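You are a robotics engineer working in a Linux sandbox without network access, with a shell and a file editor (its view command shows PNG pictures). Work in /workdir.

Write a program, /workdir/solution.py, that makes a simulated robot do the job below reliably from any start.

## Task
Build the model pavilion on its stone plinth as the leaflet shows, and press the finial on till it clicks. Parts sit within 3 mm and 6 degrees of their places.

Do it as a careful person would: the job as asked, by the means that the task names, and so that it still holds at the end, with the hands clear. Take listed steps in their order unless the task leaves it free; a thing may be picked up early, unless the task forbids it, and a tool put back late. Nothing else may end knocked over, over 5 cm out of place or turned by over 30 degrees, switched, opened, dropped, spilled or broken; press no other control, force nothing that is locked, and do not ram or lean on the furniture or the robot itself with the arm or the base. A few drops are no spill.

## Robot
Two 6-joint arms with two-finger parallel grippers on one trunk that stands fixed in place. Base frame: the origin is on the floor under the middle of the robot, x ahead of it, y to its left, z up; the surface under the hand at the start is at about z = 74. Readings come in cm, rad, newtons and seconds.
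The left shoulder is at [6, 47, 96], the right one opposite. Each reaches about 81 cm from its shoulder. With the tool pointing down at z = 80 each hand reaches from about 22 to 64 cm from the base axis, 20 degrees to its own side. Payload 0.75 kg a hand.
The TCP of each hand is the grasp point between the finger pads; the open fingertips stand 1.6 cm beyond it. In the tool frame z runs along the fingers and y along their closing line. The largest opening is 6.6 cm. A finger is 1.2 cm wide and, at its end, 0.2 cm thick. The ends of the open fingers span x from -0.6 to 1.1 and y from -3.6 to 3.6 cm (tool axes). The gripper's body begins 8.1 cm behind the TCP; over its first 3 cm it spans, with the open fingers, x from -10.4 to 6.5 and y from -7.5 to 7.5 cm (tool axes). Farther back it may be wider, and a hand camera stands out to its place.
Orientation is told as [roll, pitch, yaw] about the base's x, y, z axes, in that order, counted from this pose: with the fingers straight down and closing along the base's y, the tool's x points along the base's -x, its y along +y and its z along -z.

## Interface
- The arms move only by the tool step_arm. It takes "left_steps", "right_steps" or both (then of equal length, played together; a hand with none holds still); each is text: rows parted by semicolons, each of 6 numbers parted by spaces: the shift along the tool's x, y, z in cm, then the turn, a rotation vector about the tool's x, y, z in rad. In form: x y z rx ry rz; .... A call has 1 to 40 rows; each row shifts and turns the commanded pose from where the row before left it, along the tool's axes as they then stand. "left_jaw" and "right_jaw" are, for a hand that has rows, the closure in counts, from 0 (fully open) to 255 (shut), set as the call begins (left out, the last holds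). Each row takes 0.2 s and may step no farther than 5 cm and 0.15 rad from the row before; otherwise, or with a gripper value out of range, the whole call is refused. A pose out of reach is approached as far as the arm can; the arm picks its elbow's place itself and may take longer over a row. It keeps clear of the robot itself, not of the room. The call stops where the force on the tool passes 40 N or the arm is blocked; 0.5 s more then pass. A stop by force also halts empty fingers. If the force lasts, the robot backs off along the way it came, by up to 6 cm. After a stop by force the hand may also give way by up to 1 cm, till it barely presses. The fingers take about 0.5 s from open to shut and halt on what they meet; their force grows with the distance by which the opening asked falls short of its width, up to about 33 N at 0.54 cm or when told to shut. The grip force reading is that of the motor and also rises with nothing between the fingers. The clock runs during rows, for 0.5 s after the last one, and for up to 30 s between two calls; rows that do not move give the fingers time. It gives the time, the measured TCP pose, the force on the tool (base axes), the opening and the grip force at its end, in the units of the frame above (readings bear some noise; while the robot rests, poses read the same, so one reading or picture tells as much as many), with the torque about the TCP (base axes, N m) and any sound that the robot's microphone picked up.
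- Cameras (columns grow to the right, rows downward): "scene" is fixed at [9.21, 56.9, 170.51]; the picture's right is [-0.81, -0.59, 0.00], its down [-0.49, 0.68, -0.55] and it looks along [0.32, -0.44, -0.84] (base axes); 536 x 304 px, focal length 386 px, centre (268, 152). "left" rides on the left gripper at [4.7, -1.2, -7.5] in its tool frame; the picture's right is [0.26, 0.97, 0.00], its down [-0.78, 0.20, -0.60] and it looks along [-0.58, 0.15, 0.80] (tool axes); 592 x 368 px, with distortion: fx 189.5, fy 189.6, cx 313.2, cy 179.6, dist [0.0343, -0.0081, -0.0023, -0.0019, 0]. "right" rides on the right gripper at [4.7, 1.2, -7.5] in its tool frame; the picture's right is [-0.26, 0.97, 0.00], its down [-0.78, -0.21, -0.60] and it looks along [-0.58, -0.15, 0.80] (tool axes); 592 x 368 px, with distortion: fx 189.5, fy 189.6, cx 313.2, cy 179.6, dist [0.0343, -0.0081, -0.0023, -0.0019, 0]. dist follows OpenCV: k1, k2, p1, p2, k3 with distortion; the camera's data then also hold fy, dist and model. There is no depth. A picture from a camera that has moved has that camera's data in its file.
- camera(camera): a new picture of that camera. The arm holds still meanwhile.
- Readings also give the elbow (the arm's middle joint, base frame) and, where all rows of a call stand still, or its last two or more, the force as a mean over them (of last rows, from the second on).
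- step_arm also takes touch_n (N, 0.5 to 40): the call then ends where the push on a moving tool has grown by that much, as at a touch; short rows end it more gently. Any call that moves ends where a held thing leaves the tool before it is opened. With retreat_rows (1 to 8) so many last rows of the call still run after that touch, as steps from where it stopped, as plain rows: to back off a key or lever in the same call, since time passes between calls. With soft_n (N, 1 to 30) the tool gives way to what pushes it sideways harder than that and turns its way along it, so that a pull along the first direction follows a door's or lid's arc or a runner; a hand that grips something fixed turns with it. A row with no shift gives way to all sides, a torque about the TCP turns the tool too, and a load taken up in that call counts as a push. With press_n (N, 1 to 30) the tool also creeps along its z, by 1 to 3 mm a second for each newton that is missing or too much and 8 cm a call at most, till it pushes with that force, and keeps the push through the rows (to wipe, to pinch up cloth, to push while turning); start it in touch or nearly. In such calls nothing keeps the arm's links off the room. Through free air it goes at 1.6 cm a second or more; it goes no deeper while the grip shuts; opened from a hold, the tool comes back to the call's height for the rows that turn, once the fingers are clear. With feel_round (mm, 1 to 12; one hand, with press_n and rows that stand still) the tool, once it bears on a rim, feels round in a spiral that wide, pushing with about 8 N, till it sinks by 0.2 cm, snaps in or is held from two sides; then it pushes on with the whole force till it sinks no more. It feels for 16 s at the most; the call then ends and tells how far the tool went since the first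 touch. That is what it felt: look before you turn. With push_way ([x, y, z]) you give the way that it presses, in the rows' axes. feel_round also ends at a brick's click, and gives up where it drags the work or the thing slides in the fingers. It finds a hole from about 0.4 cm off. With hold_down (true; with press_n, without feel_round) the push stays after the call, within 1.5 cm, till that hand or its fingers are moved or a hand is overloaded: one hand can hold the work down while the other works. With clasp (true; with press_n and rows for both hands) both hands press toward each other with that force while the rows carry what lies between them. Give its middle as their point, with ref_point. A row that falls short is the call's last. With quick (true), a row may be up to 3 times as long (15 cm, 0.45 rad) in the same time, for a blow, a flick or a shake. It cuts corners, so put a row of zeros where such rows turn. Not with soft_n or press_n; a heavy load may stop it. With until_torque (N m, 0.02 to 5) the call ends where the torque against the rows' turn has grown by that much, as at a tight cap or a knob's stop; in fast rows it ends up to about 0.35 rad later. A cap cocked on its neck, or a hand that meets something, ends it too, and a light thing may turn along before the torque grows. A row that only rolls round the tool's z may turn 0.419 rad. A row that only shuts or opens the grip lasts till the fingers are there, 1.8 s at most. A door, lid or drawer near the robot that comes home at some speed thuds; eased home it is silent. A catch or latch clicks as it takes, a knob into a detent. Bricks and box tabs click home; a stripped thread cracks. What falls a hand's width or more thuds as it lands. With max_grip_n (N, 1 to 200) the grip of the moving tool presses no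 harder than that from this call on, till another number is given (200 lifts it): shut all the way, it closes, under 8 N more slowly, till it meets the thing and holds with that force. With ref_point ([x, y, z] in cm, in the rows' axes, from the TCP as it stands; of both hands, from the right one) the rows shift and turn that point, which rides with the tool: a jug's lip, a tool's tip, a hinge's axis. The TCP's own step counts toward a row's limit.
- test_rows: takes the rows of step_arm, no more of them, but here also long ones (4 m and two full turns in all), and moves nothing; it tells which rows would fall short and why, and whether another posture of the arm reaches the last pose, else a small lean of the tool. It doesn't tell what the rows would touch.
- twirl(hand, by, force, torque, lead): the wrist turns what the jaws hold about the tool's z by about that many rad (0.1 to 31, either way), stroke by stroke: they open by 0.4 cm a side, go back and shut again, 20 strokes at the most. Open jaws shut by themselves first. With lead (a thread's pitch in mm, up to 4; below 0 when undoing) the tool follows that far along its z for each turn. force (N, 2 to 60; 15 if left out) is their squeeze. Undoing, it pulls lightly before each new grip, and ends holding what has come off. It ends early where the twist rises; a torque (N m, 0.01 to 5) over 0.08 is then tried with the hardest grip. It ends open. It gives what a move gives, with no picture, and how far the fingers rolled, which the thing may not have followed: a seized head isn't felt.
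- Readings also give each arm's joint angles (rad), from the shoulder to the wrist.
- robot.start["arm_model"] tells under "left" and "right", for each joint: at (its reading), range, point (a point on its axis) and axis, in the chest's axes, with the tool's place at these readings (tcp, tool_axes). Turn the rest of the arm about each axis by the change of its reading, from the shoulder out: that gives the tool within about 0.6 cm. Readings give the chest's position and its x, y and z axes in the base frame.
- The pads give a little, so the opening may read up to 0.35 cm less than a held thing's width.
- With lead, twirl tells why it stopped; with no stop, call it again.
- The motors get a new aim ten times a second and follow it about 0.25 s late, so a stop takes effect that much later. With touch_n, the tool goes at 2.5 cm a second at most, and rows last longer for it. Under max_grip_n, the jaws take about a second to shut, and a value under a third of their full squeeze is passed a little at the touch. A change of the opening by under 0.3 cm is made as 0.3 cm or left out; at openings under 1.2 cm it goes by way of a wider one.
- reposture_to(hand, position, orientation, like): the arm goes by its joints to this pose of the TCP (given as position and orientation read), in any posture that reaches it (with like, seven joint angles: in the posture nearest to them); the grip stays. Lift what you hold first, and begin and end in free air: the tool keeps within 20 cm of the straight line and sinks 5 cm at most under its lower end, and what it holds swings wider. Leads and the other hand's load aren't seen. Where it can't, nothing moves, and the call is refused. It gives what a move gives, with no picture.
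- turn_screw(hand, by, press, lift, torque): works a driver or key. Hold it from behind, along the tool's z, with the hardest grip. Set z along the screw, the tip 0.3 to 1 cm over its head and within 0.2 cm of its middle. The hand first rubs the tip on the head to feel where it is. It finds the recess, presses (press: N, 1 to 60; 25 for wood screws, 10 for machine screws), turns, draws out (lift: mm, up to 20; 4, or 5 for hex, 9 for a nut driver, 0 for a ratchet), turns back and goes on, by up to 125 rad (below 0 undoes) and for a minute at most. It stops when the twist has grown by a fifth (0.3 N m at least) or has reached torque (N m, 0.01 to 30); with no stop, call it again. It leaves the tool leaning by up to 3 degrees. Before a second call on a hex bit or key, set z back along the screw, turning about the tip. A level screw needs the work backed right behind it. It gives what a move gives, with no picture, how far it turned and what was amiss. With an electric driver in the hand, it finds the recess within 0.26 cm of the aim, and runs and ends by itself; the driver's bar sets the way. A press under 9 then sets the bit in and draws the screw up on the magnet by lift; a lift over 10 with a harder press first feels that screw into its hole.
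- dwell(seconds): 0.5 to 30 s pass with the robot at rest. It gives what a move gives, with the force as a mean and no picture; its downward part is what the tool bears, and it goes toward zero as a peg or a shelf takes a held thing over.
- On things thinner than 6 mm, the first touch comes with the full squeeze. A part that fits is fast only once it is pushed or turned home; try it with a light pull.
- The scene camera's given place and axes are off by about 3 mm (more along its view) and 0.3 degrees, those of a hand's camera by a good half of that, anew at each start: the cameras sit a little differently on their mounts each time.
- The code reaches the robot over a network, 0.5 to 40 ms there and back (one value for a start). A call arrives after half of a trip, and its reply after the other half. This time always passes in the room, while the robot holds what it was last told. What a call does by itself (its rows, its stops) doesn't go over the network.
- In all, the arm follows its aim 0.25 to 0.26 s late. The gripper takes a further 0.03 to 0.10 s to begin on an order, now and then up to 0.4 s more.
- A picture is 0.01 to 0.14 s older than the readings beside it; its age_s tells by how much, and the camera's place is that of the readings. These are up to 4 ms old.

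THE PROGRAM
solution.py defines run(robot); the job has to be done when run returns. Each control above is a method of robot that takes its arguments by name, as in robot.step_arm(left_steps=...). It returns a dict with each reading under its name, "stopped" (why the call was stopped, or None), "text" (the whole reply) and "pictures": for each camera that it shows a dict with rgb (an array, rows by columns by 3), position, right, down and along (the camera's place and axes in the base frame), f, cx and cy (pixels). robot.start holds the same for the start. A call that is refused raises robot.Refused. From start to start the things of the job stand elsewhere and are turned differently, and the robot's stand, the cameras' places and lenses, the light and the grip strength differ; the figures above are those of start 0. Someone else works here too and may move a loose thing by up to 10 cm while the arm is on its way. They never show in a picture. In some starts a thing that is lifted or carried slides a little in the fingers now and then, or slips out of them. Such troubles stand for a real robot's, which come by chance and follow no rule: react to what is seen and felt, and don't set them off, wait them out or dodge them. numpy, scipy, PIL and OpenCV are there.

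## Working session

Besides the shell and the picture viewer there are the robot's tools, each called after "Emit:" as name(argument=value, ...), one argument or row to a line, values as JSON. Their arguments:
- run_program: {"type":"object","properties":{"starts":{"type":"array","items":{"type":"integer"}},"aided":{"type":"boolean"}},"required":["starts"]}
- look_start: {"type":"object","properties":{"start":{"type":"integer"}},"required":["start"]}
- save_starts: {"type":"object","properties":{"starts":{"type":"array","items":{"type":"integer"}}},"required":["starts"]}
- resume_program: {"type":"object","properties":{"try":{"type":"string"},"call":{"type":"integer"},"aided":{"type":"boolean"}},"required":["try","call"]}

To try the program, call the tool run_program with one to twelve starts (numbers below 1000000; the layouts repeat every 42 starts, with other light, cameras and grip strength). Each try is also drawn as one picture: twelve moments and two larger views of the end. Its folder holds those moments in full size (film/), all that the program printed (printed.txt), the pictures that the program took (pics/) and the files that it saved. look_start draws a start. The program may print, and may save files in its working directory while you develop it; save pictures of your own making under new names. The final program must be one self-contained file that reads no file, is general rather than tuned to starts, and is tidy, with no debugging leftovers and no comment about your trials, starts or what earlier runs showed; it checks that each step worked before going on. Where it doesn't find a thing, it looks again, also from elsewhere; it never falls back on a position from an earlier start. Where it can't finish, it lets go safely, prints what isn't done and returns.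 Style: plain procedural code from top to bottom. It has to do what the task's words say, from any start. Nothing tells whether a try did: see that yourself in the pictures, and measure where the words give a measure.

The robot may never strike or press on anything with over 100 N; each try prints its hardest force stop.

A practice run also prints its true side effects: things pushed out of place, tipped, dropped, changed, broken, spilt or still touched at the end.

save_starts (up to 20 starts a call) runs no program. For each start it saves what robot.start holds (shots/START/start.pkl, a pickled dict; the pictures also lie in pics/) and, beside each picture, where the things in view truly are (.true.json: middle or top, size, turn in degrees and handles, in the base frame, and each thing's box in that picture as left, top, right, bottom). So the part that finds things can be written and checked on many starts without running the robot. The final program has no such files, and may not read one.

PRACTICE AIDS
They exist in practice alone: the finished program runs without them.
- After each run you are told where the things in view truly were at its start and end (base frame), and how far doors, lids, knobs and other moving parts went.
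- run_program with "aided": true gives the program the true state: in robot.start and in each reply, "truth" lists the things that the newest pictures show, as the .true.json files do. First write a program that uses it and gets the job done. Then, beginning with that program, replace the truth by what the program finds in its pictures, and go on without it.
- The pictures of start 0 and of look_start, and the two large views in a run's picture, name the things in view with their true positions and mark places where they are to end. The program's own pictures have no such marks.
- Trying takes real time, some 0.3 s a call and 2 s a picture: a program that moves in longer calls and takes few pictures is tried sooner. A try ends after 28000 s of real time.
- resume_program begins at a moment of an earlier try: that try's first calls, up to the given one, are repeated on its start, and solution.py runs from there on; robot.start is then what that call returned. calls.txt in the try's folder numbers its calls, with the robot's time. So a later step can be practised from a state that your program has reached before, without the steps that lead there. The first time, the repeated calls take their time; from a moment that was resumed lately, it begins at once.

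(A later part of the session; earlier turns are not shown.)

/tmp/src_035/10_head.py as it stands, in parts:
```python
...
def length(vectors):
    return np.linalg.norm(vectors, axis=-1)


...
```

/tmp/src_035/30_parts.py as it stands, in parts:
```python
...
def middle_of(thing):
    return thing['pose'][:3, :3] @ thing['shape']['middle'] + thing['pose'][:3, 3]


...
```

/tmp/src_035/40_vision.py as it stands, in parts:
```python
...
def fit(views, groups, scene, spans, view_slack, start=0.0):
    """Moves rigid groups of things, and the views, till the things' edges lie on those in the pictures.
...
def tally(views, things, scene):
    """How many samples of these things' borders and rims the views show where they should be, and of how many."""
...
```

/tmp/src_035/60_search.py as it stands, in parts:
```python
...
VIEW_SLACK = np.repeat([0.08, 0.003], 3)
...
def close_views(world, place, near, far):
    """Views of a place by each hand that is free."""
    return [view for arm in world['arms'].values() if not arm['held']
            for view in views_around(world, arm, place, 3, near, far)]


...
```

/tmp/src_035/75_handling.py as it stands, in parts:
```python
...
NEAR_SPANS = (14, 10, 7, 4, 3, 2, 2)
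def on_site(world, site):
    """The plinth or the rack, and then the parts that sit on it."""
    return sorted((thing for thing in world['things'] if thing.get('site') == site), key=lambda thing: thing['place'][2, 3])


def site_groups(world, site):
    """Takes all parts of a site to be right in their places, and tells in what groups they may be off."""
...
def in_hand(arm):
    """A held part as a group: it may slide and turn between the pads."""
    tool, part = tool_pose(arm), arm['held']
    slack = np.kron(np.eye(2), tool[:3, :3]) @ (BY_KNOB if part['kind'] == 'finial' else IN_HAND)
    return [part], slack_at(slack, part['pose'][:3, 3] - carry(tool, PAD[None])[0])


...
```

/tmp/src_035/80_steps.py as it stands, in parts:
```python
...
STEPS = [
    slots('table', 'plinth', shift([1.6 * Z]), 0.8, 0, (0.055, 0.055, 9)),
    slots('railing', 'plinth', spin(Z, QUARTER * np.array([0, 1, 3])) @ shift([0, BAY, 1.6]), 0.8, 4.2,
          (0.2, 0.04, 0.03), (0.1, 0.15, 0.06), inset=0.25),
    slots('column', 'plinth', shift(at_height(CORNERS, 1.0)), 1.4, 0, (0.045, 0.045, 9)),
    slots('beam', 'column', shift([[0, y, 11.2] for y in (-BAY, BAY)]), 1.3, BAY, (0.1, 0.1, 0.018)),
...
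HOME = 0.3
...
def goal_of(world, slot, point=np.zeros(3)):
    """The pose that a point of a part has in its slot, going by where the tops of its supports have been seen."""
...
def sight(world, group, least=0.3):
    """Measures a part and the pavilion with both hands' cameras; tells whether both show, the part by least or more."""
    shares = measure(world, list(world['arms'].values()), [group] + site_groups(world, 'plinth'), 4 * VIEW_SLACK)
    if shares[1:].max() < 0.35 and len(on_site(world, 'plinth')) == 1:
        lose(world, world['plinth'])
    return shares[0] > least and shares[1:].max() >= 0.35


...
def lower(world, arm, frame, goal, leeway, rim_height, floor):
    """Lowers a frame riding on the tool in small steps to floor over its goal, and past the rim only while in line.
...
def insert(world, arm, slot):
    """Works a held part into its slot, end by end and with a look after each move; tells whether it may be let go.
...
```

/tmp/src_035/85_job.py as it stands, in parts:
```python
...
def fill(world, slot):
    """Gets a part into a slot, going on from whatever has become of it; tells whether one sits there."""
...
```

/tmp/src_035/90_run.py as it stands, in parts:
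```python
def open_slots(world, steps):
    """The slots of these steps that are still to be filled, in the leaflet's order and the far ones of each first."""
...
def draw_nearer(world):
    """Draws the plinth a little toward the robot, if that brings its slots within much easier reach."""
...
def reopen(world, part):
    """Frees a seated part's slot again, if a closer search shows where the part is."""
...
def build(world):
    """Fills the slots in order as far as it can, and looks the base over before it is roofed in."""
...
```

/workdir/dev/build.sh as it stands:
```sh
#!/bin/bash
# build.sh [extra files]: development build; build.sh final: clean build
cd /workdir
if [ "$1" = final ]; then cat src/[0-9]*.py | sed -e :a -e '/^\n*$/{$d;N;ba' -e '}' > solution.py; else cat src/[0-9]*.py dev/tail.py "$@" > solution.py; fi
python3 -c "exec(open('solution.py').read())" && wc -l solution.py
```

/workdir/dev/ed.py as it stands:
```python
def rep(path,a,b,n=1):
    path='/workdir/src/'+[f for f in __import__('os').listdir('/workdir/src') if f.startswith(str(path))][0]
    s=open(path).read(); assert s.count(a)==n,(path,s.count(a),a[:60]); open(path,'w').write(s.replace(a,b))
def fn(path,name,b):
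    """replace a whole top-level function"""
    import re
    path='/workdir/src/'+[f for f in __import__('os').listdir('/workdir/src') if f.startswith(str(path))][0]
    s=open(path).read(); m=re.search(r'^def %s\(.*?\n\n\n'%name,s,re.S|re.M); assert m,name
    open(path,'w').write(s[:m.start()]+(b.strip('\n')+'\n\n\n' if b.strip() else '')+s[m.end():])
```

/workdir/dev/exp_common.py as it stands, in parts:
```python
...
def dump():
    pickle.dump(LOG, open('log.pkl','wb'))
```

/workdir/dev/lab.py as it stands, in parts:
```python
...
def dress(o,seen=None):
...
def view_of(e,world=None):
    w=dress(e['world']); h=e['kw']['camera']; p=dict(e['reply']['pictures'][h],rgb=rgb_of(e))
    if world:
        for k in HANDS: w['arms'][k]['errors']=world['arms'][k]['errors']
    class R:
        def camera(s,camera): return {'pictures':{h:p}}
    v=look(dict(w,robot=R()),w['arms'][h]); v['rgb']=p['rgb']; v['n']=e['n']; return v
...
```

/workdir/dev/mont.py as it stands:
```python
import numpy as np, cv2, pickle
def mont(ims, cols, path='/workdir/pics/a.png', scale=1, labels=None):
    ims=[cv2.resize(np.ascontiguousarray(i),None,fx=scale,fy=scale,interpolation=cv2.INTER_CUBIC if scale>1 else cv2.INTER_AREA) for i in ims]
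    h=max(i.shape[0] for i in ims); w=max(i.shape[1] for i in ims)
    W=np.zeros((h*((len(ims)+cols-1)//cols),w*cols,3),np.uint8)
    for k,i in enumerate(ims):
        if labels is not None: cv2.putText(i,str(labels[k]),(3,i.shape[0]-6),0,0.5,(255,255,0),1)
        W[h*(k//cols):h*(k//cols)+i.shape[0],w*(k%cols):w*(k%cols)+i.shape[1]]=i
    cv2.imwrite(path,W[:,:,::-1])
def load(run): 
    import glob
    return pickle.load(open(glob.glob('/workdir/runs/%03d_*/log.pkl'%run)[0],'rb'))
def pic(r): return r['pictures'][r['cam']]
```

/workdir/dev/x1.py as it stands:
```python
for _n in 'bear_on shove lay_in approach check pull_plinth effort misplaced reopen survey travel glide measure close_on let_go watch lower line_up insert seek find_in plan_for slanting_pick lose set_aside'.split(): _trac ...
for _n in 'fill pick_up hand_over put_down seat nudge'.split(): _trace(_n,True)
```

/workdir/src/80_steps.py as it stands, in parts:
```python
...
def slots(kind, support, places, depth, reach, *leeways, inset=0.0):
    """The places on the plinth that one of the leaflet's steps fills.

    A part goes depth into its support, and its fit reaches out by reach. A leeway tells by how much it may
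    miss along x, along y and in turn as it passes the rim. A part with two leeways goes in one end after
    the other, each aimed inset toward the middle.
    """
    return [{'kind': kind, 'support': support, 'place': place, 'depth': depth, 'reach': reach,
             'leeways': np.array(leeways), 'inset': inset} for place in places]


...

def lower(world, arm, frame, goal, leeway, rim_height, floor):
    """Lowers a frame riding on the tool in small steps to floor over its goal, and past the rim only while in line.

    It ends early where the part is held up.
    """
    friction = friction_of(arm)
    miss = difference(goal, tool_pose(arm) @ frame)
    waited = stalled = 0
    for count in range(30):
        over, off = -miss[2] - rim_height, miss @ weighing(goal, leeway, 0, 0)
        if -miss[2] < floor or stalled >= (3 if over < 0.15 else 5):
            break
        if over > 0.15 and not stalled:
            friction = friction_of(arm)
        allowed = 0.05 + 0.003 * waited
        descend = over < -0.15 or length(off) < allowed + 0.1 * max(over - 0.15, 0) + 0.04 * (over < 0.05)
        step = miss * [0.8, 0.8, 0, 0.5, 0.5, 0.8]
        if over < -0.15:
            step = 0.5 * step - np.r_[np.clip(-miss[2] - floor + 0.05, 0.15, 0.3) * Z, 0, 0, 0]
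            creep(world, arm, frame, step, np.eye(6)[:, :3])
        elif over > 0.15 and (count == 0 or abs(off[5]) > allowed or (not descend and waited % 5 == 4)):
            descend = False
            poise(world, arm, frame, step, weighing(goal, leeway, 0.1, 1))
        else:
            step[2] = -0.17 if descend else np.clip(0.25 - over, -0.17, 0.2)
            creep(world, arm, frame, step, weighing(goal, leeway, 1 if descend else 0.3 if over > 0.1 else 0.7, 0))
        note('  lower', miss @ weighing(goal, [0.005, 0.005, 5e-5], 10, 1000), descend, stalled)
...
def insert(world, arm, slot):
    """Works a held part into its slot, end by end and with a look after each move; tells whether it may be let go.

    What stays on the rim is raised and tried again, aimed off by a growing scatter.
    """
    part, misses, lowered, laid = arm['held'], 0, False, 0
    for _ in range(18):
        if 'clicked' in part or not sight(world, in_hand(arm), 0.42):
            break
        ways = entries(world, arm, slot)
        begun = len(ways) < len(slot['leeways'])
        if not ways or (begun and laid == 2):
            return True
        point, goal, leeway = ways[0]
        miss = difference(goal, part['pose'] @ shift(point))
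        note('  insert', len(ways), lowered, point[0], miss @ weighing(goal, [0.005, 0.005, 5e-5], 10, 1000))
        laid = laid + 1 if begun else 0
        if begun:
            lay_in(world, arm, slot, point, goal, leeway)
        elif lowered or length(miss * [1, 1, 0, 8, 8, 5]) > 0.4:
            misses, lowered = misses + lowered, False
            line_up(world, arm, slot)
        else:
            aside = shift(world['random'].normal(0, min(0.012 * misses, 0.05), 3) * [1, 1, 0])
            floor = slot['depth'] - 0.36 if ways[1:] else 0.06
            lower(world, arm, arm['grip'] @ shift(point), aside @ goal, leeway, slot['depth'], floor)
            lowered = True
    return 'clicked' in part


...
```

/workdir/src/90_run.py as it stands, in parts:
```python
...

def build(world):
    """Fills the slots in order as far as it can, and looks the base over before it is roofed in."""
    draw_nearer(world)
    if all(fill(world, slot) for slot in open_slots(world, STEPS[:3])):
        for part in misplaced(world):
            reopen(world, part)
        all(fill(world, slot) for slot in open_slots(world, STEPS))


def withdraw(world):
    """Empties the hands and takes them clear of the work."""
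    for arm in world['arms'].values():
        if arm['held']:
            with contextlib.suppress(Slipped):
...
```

View /workdir/pics/a.png

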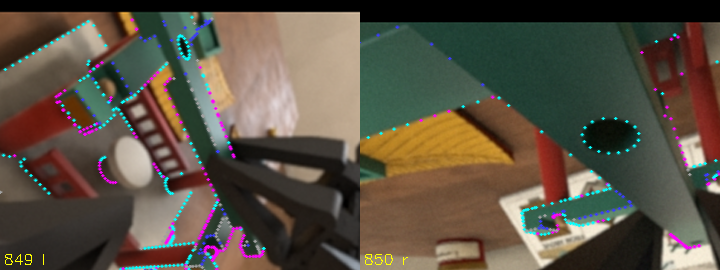

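```bash
cd /workdir/dev; cat ax2.py; cat lg.py; cat insp.py | head -40
```

```text
exec(open('/workdir/dev/lab.py').read())
def note(*a): pass
for run in map(int,sys.argv[1:]):
  for d in sorted(glob.glob('/workdir/runs/%03d_start*'%run)):
    st=int(re.search(r'start(\d+)',d)[1]); L=log(run,st); T={}; o=''; R={}
    for e in L:
        if e['op']=='camera':
            for t in e['reply'].get('truth') or []: T[t['name']]=t
        if e['op']=='step_arm': R[e['n']]=e['reply']
        if e['op']=='fit': lastw=e['world']
        if e['op']!='note': continue
        m=re.match(r'bear_on\[(\d+)\] (\w+) \[-0. -0. -1',e['text'])
        if m: b=int(m[1]); h=m[2]; w=dress(lastw); c=e['n']
        m=re.match(r'let_go\[(\d+)\]',e['text'])
        if m: g=int(m[1])
    if 'small pavilion roof' not in T: continue
    a=w['arms'][h]; goal=w['plinth']['pose']@STEPS[-1][0]['place']
    f=lambda n:(10*(tool_pose(a,read_joints(R[n],h))@a['grip']-goal)[:3,3]).round(1)
    y=np.radians(T['stone plinth']['yaw']); cc=np.array(T['stone plinth']['centre'][:2])+1.1*np.array([-np.sin(y),np.cos(y)]); cc=(cc+T.get('model table',{'centre':cc})['centre'][:2])/2
    we=dress(L[-1]['state'][0]); sr=[t for t in we['things'] if t['kind']=='small roof'][0]
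    print(st,h[0],'before',f(max(n for n in R if n<=b)),'click',f(c-1),'release',f(max(n for n in R if n<=g)),'true end',(10*(T['small pavilion roof']['centre'][:2]-cc)).round(1),'inspect',(10*(middle_of(sr)-we['plinth']['pose'][:3,3])[:2]).round(1))
import glob,pickle
def load(run,st):
    d='/workdir/runs/%03d_start%s/'%(int(run),st); parts=sorted(glob.glob(d+'log.part*')) or [d+'log.pkl']
    return pickle.loads(b''.join(open(p,'rb').read() for p in parts))
"""insp.py run starts: per slot, the summed agreement of each seated part"""
exec(open('/workdir/dev/lab.py').read())
for st in sys.argv[2:]:
    L=log(int(sys.argv[1]),st); acc={}; cams=[]; n0=0
    def flush():
        if acc: print(st,n0,' '.join('%s%.2f/%d'%(k[0][:2],g/max(c,1),c) for k,(g,c) in acc.items()),flush=True)
        acc.clear()
    fits=[]
    for e in L+[{'op':'snap','name':'fill','n':0}]:
        if e['op']=='camera': cams=cams[-1:]+[e]
        if e['op']=='fit' and cams[0]['n']==e['n']-1: fits.append((e,cams))
        if e['op']=='snap' and e['name']=='fill':
            for f,cs in fits[-3:]:
                w=dress(f['world']); V=[view_of(dict(c,world=w)) for c in cs]
                for t in on_site(w,'plinth')[1:]:
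                    k=(t['kind'],*t['place'][:2,3].round()); acc[k]=acc.get(k,0)+np.array(tally(V,[t],w['things']))
            flush(); fits=[]; n0=e['n']
```

```bash
cd /workdir/dev; cat lab.py; cat > ax5.py <<'E'
exec(open('/workdir/dev/lab.py').read())
def note(*a): pass
import pickle
D=[]
for run in (33,34,35):
  for d in sorted(glob.glob('/workdir/runs/%03d_start*'%run)):
    st=int(re.search(r'start(\d+)',d)[1]); L=lg.load(run,st); T={}
    ms=[e for e in L if e['op']=='note' and e['text'].startswith('misplaced[')]
    if len(ms)<2: continue
    n0=int(re.match(r'misplaced\[(\d+)',ms[-1]['text'])[1])
    for e in L:
        if e['op']=='camera':
            for t in e['reply'].get('truth') or []: T[t['name']]=t
    cams=[e for e in L if e['op']=='camera' and e['n']>n0]
    D.append((st,T,cams))
pickle.dump(D,open('/tmp/ax5.pkl','wb')); print(len(D))
E
python3 ax5.py
```

```text
import os; os.environ["OPENBLAS_NUM_THREADS"]=os.environ["OMP_NUM_THREADS"]="1"
import sys,glob,pickle,time,os
sys.path.insert(0,'/workdir/dev')
from mont import *
for f in sorted(glob.glob('/workdir/src/[0-9]*.py')): exec(compile(open(f).read(),f,'exec'))
np.set_printoptions(linewidth=200,suppress=True,precision=3)
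def read_joints(r,h):
    T=shift(np.array(r[h+'_position'])-SHOULDER[h]); T[:3,:3]=Rotation.from_euler('xyz',r[h+'_orientation']).as_matrix()@np.diag([-1.,1,-1])
    return backward(T)
X14=pickle.load(open('/workdir/dev/X14.pkl','rb'))
def oldview(r):
    h=r['cam']; p=pic(r); arm={'hand':h,'errors':X14[h],'joints':read_joints(r['read'],h),'lens':lens(p),'drift':np.eye(4)}
    v=make_view(p,tool_pose(arm)@camera_mount(h,X14[h]),finger_mask(arm,r['read'][h+'_width'])); v['rgb']=p['rgb']; v['arm']=arm; v['blockers']=[]
    return v
def overlay(v,things,scene=None,size=(440,330),match=True,zoom=None,at=None):
    scene=scene or things
    rgb=(255*(v['light']/65535)**(1/2.2)).astype(np.uint8)
    P,ok=project(v,carry(things[0]['pose'],things[0]['shape']['points']) if at is None else at)
    P=np.clip(P,0,v['size']); lo,hi=P.min(0)-8,P.max(0)+8; c=(lo+hi)/2; k=zoom or min(7,(np.array(size)/(hi-lo)).min())
    o=np.array(size)/2-k*c
    im=cv2.warpAffine(rgb,np.c_[k*np.eye(2),o],size,flags=cv2.INTER_CUBIC)
    for t in things:
        e=outline(v,t,scene); off,s=match_edges(v,e,3)
        for p,b,r,d,g in zip(e['pixels'],e['border'],e['rim'],off,s):
            col=((0,255,255) if b or r else (60,60,255)) if g and abs(d)<1 else ((255,0,255) if b or r else (160,160,160))
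            cv2.circle(im,tuple((16*(k*p+o)).astype(int)),16,col,-1,cv2.LINE_AA,4)
    return im
def ray(v,uv):
    K=np.array([[v['focal'][0],0,v['centre'][0]],[0,v['focal'][1],v['centre'][1]],[0,0,1]])
    n=cv2.undistortPoints(np.array(uv,float).reshape(-1,1,2),K,v['distortion']).ravel()
    return unit(v['pose'][:3,:3]@np.r_[n,1])
def tri(obs):
    A=0;b=0
    for v,uv in obs:
        d=ray(v,uv); M=np.eye(3)-np.outer(d,d); A=A+M; b=b+M@v['pose'][:3,3]
    return np.linalg.solve(A,b)
def fit_shape(views,build,par,poses,extra=(),slack=(.3,.3,.02,.002,.002,.05),its=6,sd=0.3,vs=(.04,.04,.04,.002,.002,.002)):
    """joint fit of shape parameters, poses and views"""
    names=list(par); x=np.array([par[n] for n in names],float); x0=x.copy()
    things=[{'shape':build(**par),'pose':p} for p in poses]; scene=things+list(extra)
    fit(views,[([t],np.diag(slack)) for t in things],scene,(10,6,4),vs)
    n=len(x); N=n+6*len(things)+6*len(views); tot=np.zeros(N)
    from scipy.spatial import cKDTree
    for it in range(its):
        span=[6,4,3,3,2,2,2,2,2,2][it]; sh=build(**dict(zip(names,x)))
        for t in things: t['shape']=sh
        D=[]
        key=lambda E:np.c_[E[:,:3],E[:,6:9]+E[:,9:12]]
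        for k in range(n):
            E2=build(**dict(zip(names,x+1e-3*np.eye(n)[k])))['edges']; d,i=cKDTree(key(E2)).query(key(sh['edges']))
            D.append(np.where((d<0.02)[:,None],(E2[i,:3]-sh['edges'][:,:3])/1e-3,0))
        D=np.array(D); Js=[];ms=[]
        for vi,v in enumerate(views):
            for ti,t in enumerate(things):
                e=outline(v,t,scene); off,s=match_edges(v,e,span); P=e['points'][s]
                pull=np.stack([((project(v,P+0.001*a)[0]-e['pixels'][s])*e['normals'][s]).sum(1)/0.001 for a in np.eye(3)],1)
                J=np.zeros((len(P),N)); J[:,:n]=np.einsum('kij,ij->ik',D[:,e['index'][s]]@t['pose'][:3,:3].T,pull)*sd
                J[:,n+6*ti:n+6*ti+6]=np.c_[pull,np.cross(P-t['pose'][:3,3],pull)]*slack
                o=n+6*len(things)+6*vi; J[:,o:o+6]=-np.c_[pull,np.cross(P-v['pose'][:3,3],pull)]*vs
                Js.append(J);ms.append(off[s])
        sp=.15+.15*span; J=np.vstack(Js)/sp; m=np.concatenate(ms)/sp; st=np.zeros(N)
        for soft in (6,3,2,2):
            w=1/(1+((m-J@st)/soft)**2); H=(J.T*w)@J+np.eye(N); st=np.linalg.solve(H,(J.T*w)@m-tot)
        tot+=st; x=x+st[:n]*sd
        for ti,t in enumerate(things): t['pose']=nudged(t['pose'],st[n+6*ti:n+6*ti+6]*slack)
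        for vi,v in enumerate(views): o=n+6*len(things)+6*vi; v['pose']=nudged(v['pose'],st[o:o+6]*vs)
    er=np.sqrt(np.diag(np.linalg.inv(H)))[:n]*sd
    print(', '.join('%s=%.3f(%.3f)'%a for a in zip(names,x,er)),'med px %.2f'%(np.median(abs(m-J@st))*sp),'agree',[round(float(agreement(views,t,scene)),2) for t in things],things[0]['pose'][:3,3])
    return things
def place_at(x,y,z,yaw): return shift([x,y,z])@spin(Z,np.radians(yaw))

def dress(o,seen=None):
    seen=set() if seen is None else seen
    if id(o) in seen: return o
    if isinstance(o,dict):
        seen.add(id(o))
        for v in list(o.values()): dress(v,seen)
        if 'kind' in o and 'pose' in o: o['shape']=SHAPES[o['kind']]
    elif isinstance(o,(list,tuple)):
        for v in o: dress(v,seen)
    return o
def log(run,start='*'):
    return __import__('lg').load(run,start)
def rgb_of(e): return cv2.imdecode(e['reply']['pictures'][e['kw']['camera']]['rgb'],1)
def view_of(e,world=None):
    w=dress(e['world']); h=e['kw']['camera']; p=dict(e['reply']['pictures'][h],rgb=rgb_of(e))
    if world:
        for k in HANDS: w['arms'][k]['errors']=world['arms'][k]['errors']
    class R:
        def camera(s,camera): return {'pictures':{h:p}}
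    v=look(dict(w,robot=R()),w['arms'][h]); v['rgb']=p['rgb']; v['n']=e['n']; return v
def shots(L): return [e for e in L if e['op']=='camera']
def notes(L,a=0,b=1e9):
    for e in L:
        if e['op']=='note' and a<=e['n']<=b: print(e['n'],e['text'])
def note(*a): print(*a)
def resurvey(L,G):
    """runs survey again on logged pictures"""
    S=shots(L); w=dress(pickle.loads(pickle.dumps(S[0]['world']))); w['things']=[]
    S=[e for e in S if len(e['world']['things'])<3][:20]
    V=[view_of(e,w) for e in S]; first=[v for v,e in zip(V,S) if not e['world']['things']]
    keep={k:G[k] for k in ('overview','views_around','park')}
    G['overview']=lambda *a:list(first); G['park']=lambda *a:None
    G['views_around']=lambda w,arm,*a:[v for v in V[len(first):] if v['hand']==arm['hand']]
    ok=survey(w,0); G.update(keep)
    return ok,w,V
G=globals()
def eul(T): return Rotation.from_matrix(T[:3,:3]).as_euler('xyz',True)
def surveyed(st):
    w,V=dress(pickle.load(open('/workdir/dev/sv%d.pkl'%st,'rb')))
    for v in V:
        n=colours_in(v)
        v.update(light=n['light'],maps=n['maps'],blind=v['blind'])
    return w,V
SV=[14,3,11,31,38,35,22]
def layout(st): 
    w=dress(pickle.load(open('/workdir/dev/layouts.pkl','rb'))[st])
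    for a in w['arms'].values(): a['joints']=DRAWN_IN.copy()
    w['front']=min(carry(t['pose'],t['shape']['points'])[:,0].min() for t in w['things'])
    return w
if os.path.exists('/workdir/pics/a.png'): os.remove('/workdir/pics/a.png')

MM=np.array([10,10,10,1000,1000,1000])
def upgrade(w):
    rack=[t for t in w['things'] if t['kind']=='rack']
    for t in w['things']:
        if 'site' in t: continue
        if 'place' in t: t['site']='plinth'
        elif t['kind']=='rack': t.update(site='rack',place=UPRIGHT)
        elif rack and not among(t,[a['held'] for a in w['arms'].values()]):
            for k,p in IN_RACK:
                if k==t['kind'] and length((rack[0]['pose']@p-t['pose'])[:3,3])<1: t.update(site='rack',place=p)
    return w
def replayed(L,n,count=2):
    """the world before the measurement whose first picture is call n, with a robot that gives its pictures"""
    S=[e for e in shots(L) if e['n']>=n][:count]; w=fixed_places(upgrade(dress(pickle.loads(pickle.dumps(S[-1]["world"])))))
    P={e['kw']['camera']:dict(e['reply']['pictures'][e['kw']['camera']],rgb=rgb_of(e)) for e in S}
    class R:
        def camera(s,camera): return {'pictures':P}
    w['robot']=R(); return w,[w['arms'][e['kw']['camera']] for e in S]
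def fixed_places(w):
    for t in w['things']:
        if t.get('site')=='plinth' and t['kind'] in ('large roof','lantern','small roof'):
            t['place']=t['place'].copy(); t['place'][2,3]={'large roof':11.9,'lantern':16.3,'small roof':19.4}[t['kind']]
    return w
def spied(f,*a):
    V=[]; _l=G['look']
    def look(w,a):
        v=_l(w,a); V.append(v); return v
    G['look']=look
    try: r=f(*a)
    finally: G['look']=_l
    return r,V
def truths(e,word): return [t for t in e['reply'].get('truth',[]) if word in str(t.get('name') or t.get('thing'))]Traceback (most recent call last):
  File "/workdir/dev/ax5.py", line 7, in <module>
    st=int(re.search(r'start(\d+)',d)[1]); L=lg.load(run,st); T={}
                                             ^^
NameError: name 'lg' is not defined
```

```bash
cd /workdir/dev; sed -i 's/lg.load/log/' ax5.py; python3 ax5.py; cat > ax6.py <<'E'
exec(open('/workdir/dev/lab.py').read())
def note(*a): pass
np.set_printoptions(precision=2)
D=pickle.load(open('/tmp/ax5.pkl','rb'))
N={'large roof':'large pavilion roof','lantern':'pavilion lantern','small roof':'small pavilion roof','finial':'roof finial'}
import collections
R=collections.defaultdict(list); TT=[]
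for st,T,cams in D:
    if T['roof finial']['centre'][2]<99: continue
    y=np.radians(T['stone plinth']['yaw']); cc=np.array(T['stone plinth']['centre'][:2])+1.1*np.array([-np.sin(y),np.cos(y)]); cc=(cc+T['model table']['centre'][:2])/2
    tr=np.array([10*(T[n]['centre'][:2]-cc) for n in N.values()]); TT.append(tr)
    V0=[view_of(e) for e in cams]
    for name,sl,vs,bs in (('now',None,4,None),('wide4',.15,4,None),('wide10',.15,10,None),('wide2',.15,2,None),('wide2t',.15,2,1),('wide1t',.15,1,1)):
        w=dress(pickle.loads(pickle.dumps(cams[-1]['world']))); V=[dict(v) for v in V0]
        g=site_groups(w,'plinth')
        if sl: g=[(m,np.diag([sl,sl,0.05,0.003,0.003,0.02]) if len(m)==1 and m[0]['kind'] in N else s) for m,s in g]
        if bs: g[0]=(g[0][0],np.diag([.3,.3,.3,.01,.01,.03]))
        fit(V,g,w['things'],NEAR_SPANS[2:],vs*VIEW_SLACK)
        P={t['kind']:t for t in w['things']}; B=w['plinth']['pose']
        R[name].append([10*(middle_of(P[k])-middle_of(dict(P[k],pose=B@P[k]['place'])))[:2] for k in N])
TT=np.array(TT); pickle.dump((TT,dict(R)),open('/tmp/ax6.pkl','wb'))
print('truth',TT.mean(0).ravel(),TT.std(0).ravel())
for k,v in R.items():
    v=np.array(v); e=v-TT; print(k,'bias',e.mean(0).ravel(),'sd',e.std(0).ravel(),'own sd',v.std(0).ravel())
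E
time python3 ax6.py
```

```text
23Traceback (most recent call last):
  File "/workdir/dev/ax6.py", line 9, in <module>
    if T['roof finial']['centre'][2]<99: continue
       ~^^^^^^^^^^^^^^^
KeyError: 'roof finial'

real	0m18.834s
user	0m18.743s
sys	0m0.088s
```

```bash
cd /workdir/dev; sed -i "s/if T\['roof finial'\]\['centre'\]\[2\]<99: continue/N['finial']=[k for k in T if 'finial' in k][0]/" ax6.py; time python3 ax6.py
```

```text
Traceback (most recent call last):
  File "/workdir/dev/ax6.py", line 9, in <module>
    N['finial']=[k for k in T if 'finial' in k][0]
                ~~~~~~~~~~~~~~~~~~~~~~~~~~~~~~~^^^
IndexError: list index out of range

real	0m18.790s
user	0m18.707s
sys	0m0.080s
```

```bash
cd /workdir/dev; sed -i "s/N\['finial'\]=\[k for k in T if 'finial' in k\]\[0\]/pass/; s/,'finial':'roof finial'//" ax6.py; time python3 ax6.py; python3 -c "
import pickle
for st,T,c in pickle.load(open('/tmp/ax5.pkl','rb')):
    if not any('finial' in k for k in T): print(st,list(T))"
```

```text
truth [ 0.76 -0.31  1.15  0.08  1.28  0.12] [0.74 0.85 0.8  0.93 0.86 1.16]
now bias [-0.6   0.13 -0.65 -0.09 -0.68  0.1 ] sd [0.63 0.39 0.6  0.48 0.64 0.54] own sd [0.6  0.7  0.64 0.8  0.69 0.87]
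wide4 bias [-0.51  0.13 -0.5  -0.03 -0.56  0.11] sd [0.59 0.36 0.57 0.47 0.56 0.46] own sd [0.61 0.73 0.66 0.82 0.72 0.92]
wide10 bias [-0.48  0.12 -0.48 -0.03 -0.53  0.1 ] sd [0.59 0.36 0.6  0.49 0.59 0.48] own sd [0.62 0.7  0.69 0.8  0.74 0.9 ]
wide2 bias [-0.52  0.16 -0.51 -0.05 -0.54  0.14] sd [0.59 0.34 0.55 0.45 0.54 0.43] own sd [0.61 0.73 0.66 0.81 0.72 0.94]
wide2t bias [-0.45  0.12 -0.43 -0.08 -0.44  0.09] sd [0.6  0.36 0.56 0.49 0.57 0.48] own sd [0.61 0.73 0.66 0.81 0.72 0.93]
wide1t bias [-0.4   0.14 -0.36 -0.07 -0.29  0.09] sd [0.6  0.35 0.49 0.46 0.57 0.44] own sd [0.6  0.74 0.63 0.83 0.71 0.93]
26 ['stone plinth', 'pavilion column', 'pavilion railing', 'model table', 'pavilion beam', 'large pavilion roof', 'pavilion lantern', 'small pavilion roof']
22 ['stone plinth', 'pavilion column', 'pavilion railing', 'model table', 'pavilion beam', 'large pavilion roof', 'pavilion lantern', 'small pavilion roof']
23 ['stone plinth', 'pavilion column', 'pavilion railing', 'model table', 'pavilion beam', 'large pavilion roof', 'pavilion lantern', 'small pavilion roof']
24 ['stone plinth', 'pavilion column', 'pavilion railing', 'model table', 'pavilion beam', 'large pavilion roof', 'pavilion lantern', 'small pavilion roof']
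27 ['stone plinth', 'pavilion column', 'pavilion railing', 'model table', 'pavilion beam', 'large pavilion roof', 'pavilion lantern', 'small pavilion roof']
28 ['stone plinth', 'pavilion column', 'pavilion railing', 'model table', 'pavilion beam', 'large pavilion roof', 'pavilion lantern', 'small pavilion roof']
29 ['stone plinth', 'pavilion column', 'pavilion railing', 'model table', 'pavilion beam', 'large pavilion roof', 'pavilion lantern', 'small pavilion roof']
15 ['stone plinth', 'pavilion column', 'pavilion railing', 'model table', 'pavilion beam', 'large pavilion roof', 'pavilion lantern', 'small pavilion roof']
18 ['stone plinth', 'pavilion column', 'pavilion railing', 'model table', 'pavilion beam', 'large pavilion roof', 'pavilion lantern', 'small pavilion roof']
33 ['stone plinth', 'pavilion column', 'pavilion railing', 'model table', 'pavilion beam', 'large pavilion roof', 'pavilion lantern', 'small pavilion roof']
35 ['stone plinth', 'pavilion column', 'pavilion railing', 'model table', 'pavilion beam', 'large pavilion roof', 'pavilion lantern', 'small pavilion roof']
36 ['stone plinth', 'pavilion column', 'pavilion railing', 'model table', 'pavilion beam', 'large pavilion roof', 'pavilion lantern', 'small pavilion roof']
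38 ['stone plinth', 'pavilion column', 'pavilion railing', 'model table', 'pavilion beam', 'large pavilion roof', 'pavilion lantern', 'small pavilion roof']
39 ['stone plinth', 'pavilion column', 'pavilion railing', 'model table', 'pavilion beam', 'large pavilion roof', 'pavilion lantern', 'small pavilion roof']
9 ['stone plinth', 'pavilion column', 'pavilion railing', 'model table', 'pavilion beam', 'large pavilion roof', 'pavilion lantern', 'small pavilion roof']
real	3m45.945s
user	3m45.379s
sys	0m0.139s
```

```bash
cd /workdir/dev; cat > ax6.py <<'E'
exec(open('/workdir/dev/lab.py').read())
def note(*a): pass
np.set_printoptions(precision=2)
D=pickle.load(open('/tmp/ax5.pkl','rb'))
N={'large roof':'large pavilion roof','lantern':'pavilion lantern','small roof':'small pavilion roof'}
import collections
R=collections.defaultdict(list); TT=[]
for st,T,cams in D:
    y=np.radians(T['stone plinth']['yaw']); cc=np.array(T['stone plinth']['centre'][:2])+1.1*np.array([-np.sin(y),np.cos(y)]); cc=(cc+T['model table']['centre'][:2])/2
    tr=np.array([np.r_[10*(T[n]['centre'][:2]-cc),0] for n in N.values()]); TT.append(tr)
    V0=[view_of(e) for e in cams]
    for name,zs,vs,bs in eval(sys.argv[1]):
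        w=dress(pickle.loads(pickle.dumps(cams[-1]['world']))); V=[dict(v) for v in V0]
        g=site_groups(w,'plinth')
        g=[(m,np.diag([.15,.15,zs,0.003,0.003,0.02]) if len(m)==1 and m[0]['kind'] in N else s) for m,s in g]
        if bs: g[0]=(g[0][0],np.diag([.3,.3,.3,bs,bs,.03]))
        fit(V,g,w['things'],NEAR_SPANS[2:],vs*VIEW_SLACK)
        P={t['kind']:t for t in w['things']}; B=w['plinth']['pose']
        R[name].append([10*(middle_of(P[k])-middle_of(dict(P[k],pose=B@P[k]['place']))) for k in N])
TT=np.array(TT)
for k,v in R.items():
    v=np.array(v); e=v-TT; print(k,'bias',e.mean(0).ravel(),'sd',e.std(0).ravel())
E
(python3 ax6.py "[('z.3',.3,4,0),('z.01',.01,4,0)]" & python3 ax6.py "[('z.3t',.3,2,.01),('z.3t0',.3,2,1e-4)]"; wait)
```

```text
z.3 bias [-0.46  0.12 -0.8  -0.47 -0.04 -0.74 -0.5   0.1  -0.3 ] sd [0.58 0.34 0.21 0.51 0.45 1.29 0.56 0.45 0.28]
z.01 bias [-0.65  0.17 -0.3  -0.63 -0.09 -0.18 -0.66  0.16 -0.07] sd [0.63 0.4  0.12 0.59 0.46 0.1  0.59 0.51 0.13]
z.3t bias [-0.41  0.12 -0.87 -0.39 -0.08 -0.64 -0.37  0.08 -0.36] sd [0.59 0.36 0.21 0.55 0.49 1.26 0.57 0.48 0.28]
z.3t0 bias [-0.46  0.15 -0.88 -0.46 -0.06 -0.65 -0.47  0.13 -0.37] sd [0.59 0.33 0.2  0.5  0.44 1.57 0.55 0.43 0.27]
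```

```bash
cd /workdir/dev; cat ed.py; cat > /tmp/e.py <<'E'
from ed import *
rep(80,"""    the other, each aimed inset toward the middle.
    \"\"\"""","""    the other, each aimed inset toward the middle. 'lean' is how far the supports stand off the plinth's axis.
    \"\"\"""")
rep(80,"'inset': inset} for place","'inset': inset, 'lean': np.zeros(2)} for place")
rep(80,"def lower(world, arm, frame, goal, leeway, rim_height, floor):","def lower(world, arm, frame, goal, leeway, rim_height, floor, lean=np.zeros(2)):")
rep(80,"    It ends early where the part is held up.\n","    Past the rim, the play in the fit is used to make up for lean. It ends early where the part is held up.\n")
rep(80,"np.r_[np.clip(-miss[2] - floor + 0.05, 0.15, 0.3) * Z, 0, 0, 0]","np.r_[0.7 * lean, np.clip(-miss[2] - floor + 0.05, 0.15, 0.3), 0, 0, 0]")
rep(80,"aside @ goal, leeway, slot['depth'], floor)","aside @ goal, leeway, slot['depth'], floor, slot['lean'])")
rep(80,"not sight(world, in_hand(arm), 0.42):","not sight(world, in_hand(arm), 0.42 if part['kind'] == 'finial' else 0.3):")
fn(90,'misplaced','''def look_over(world):
    """Measures the pavilion in new views from all sides, and gives these."""
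    base, *_, top = on_site(world, 'plinth')
    views = close_views(world, (middle_of(base) + middle_of(top)) / 2, 20, 28)
    fit(views, site_groups(world, 'plinth'), world['things'], NEAR_SPANS[2:], 4 * VIEW_SLACK)
    return views


def lean_under(world, slot):
    """How far the play in the joints below has let a slot stray from the plinth's axis."""
    look_over(world)
    lean = (goal_of(world, slot) - world['plinth']['pose'] @ slot['place'])[:2, 3]
    note('  lean', 10 * lean)
    return np.clip(lean, -0.15, 0.15)


def misplaced(world):
    """The parts that do not show in their places; beams and lantern are told by the roofs that hide them."""
    views = look_over(world)
    parts = [part for part in on_site(world, 'plinth') if part['kind'] not in ('plinth', 'beam', 'lantern')]
    good, count = np.transpose([tally(views, [part], world['things']) for part in parts])
    misses = length(np.array([part['pose'] - world['plinth']['pose'] @ part['place'] for part in parts])[:, :3, 3])
    note('  inspect', (good + 10) / (count + 10), 10 * misses)
    return list(itertools.compress(parts, ((good + 10) / (count + 10) < 0.33) | (misses > HOME)))
''')
fn(90,'build','''def build(world):
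    """Fills the slots in order as far as it can, and looks the base over before it is roofed in."""
    draw_nearer(world)
    if not all(fill(world, slot) for slot in open_slots(world, STEPS[:3])):
        return
    for part in misplaced(world):
        reopen(world, part)
    for slot in open_slots(world, STEPS):
        if slot['kind'] in ('large roof', 'lantern', 'small roof'):
            slot = dict(slot, lean=lean_under(world, slot))
        if not fill(world, slot):
            return
''')
E
python3 -c "import sys; sys.path.insert(0,'.'); exec(open('/tmp/e.py').read())"; cd ..; dev/build.sh dev/x1.py; cat dev/res.py dev/x4.py; python3 dev/s.py 35 10 15 9
```

```text
def rep(path,a,b,n=1):
    path='/workdir/src/'+[f for f in __import__('os').listdir('/workdir/src') if f.startswith(str(path))][0]
    s=open(path).read(); assert s.count(a)==n,(path,s.count(a),a[:60]); open(path,'w').write(s.replace(a,b))
def fn(path,name,b):
    """replace a whole top-level function"""
    import re
    path='/workdir/src/'+[f for f in __import__('os').listdir('/workdir/src') if f.startswith(str(path))][0]
    s=open(path).read(); m=re.search(r'^def %s\(.*?\n\n\n'%name,s,re.S|re.M); assert m,name
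    open(path,'w').write(s[:m.start()]+(b.strip('\n')+'\n\n\n' if b.strip() else '')+s[m.end():])
2274 solution.py
"""res.py run start n: builds a solution that goes on from the fill that began at call n"""
import sys,pickle,zlib,base64,os
run,st,n=map(int,sys.argv[1:4]); L=__import__('lg').load(run,st)
e=[e for e in L if e['op']=='snap' and e['name'] in('fill','end') and e['n']==n][0]
open('/workdir/dev/x3.py','w').write('''
def trial(robot):
    world,_=_resume(robot,%r)
    print(build(world)); withdraw(world)
'''%base64.b64encode(zlib.compress(pickle.dumps(e['state']))))
os.system('/workdir/dev/build.sh dev/x1.py dev/x3.py')
_F[2]=400
10| ta67:pv. ra111:phwss. ra182:phwss. ra264:phwss. co333:phv. co396:phv^v^v^v. co544:pv^v. co624:phv. be714:pv. be755:phv. be814:phI.I.wvI.w^wI.hhI.I.wvv.n be1075:phwv.n la1167:pv. la1208:pv. sm1252:pv. fi1300:LPkp.v<snap>_. 
15| ta67:pv. ra107:pwss. ra159:pws. ra207:phwss. co273:pv. co318:pv. co378:pv. co419:pv^v. be528:pv. be566:phv. be627:pwv.n be716:pwvv.n la819:pv. la861:pv. sm906:pv. fi942:pv<snap>_. 
9| ta131:v_uv_upv. ra178:pwss. ra227:pw^w^ws. ra322:pwss. co373:pv. co418:pv. co472:pv. co516:pv. be584:pv. be626:pv. be668:phwvv. be743:pwv.n la821:p!kpv. la907:pv^v. sm966:pv. fi1004:pv<snap>_. 
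```

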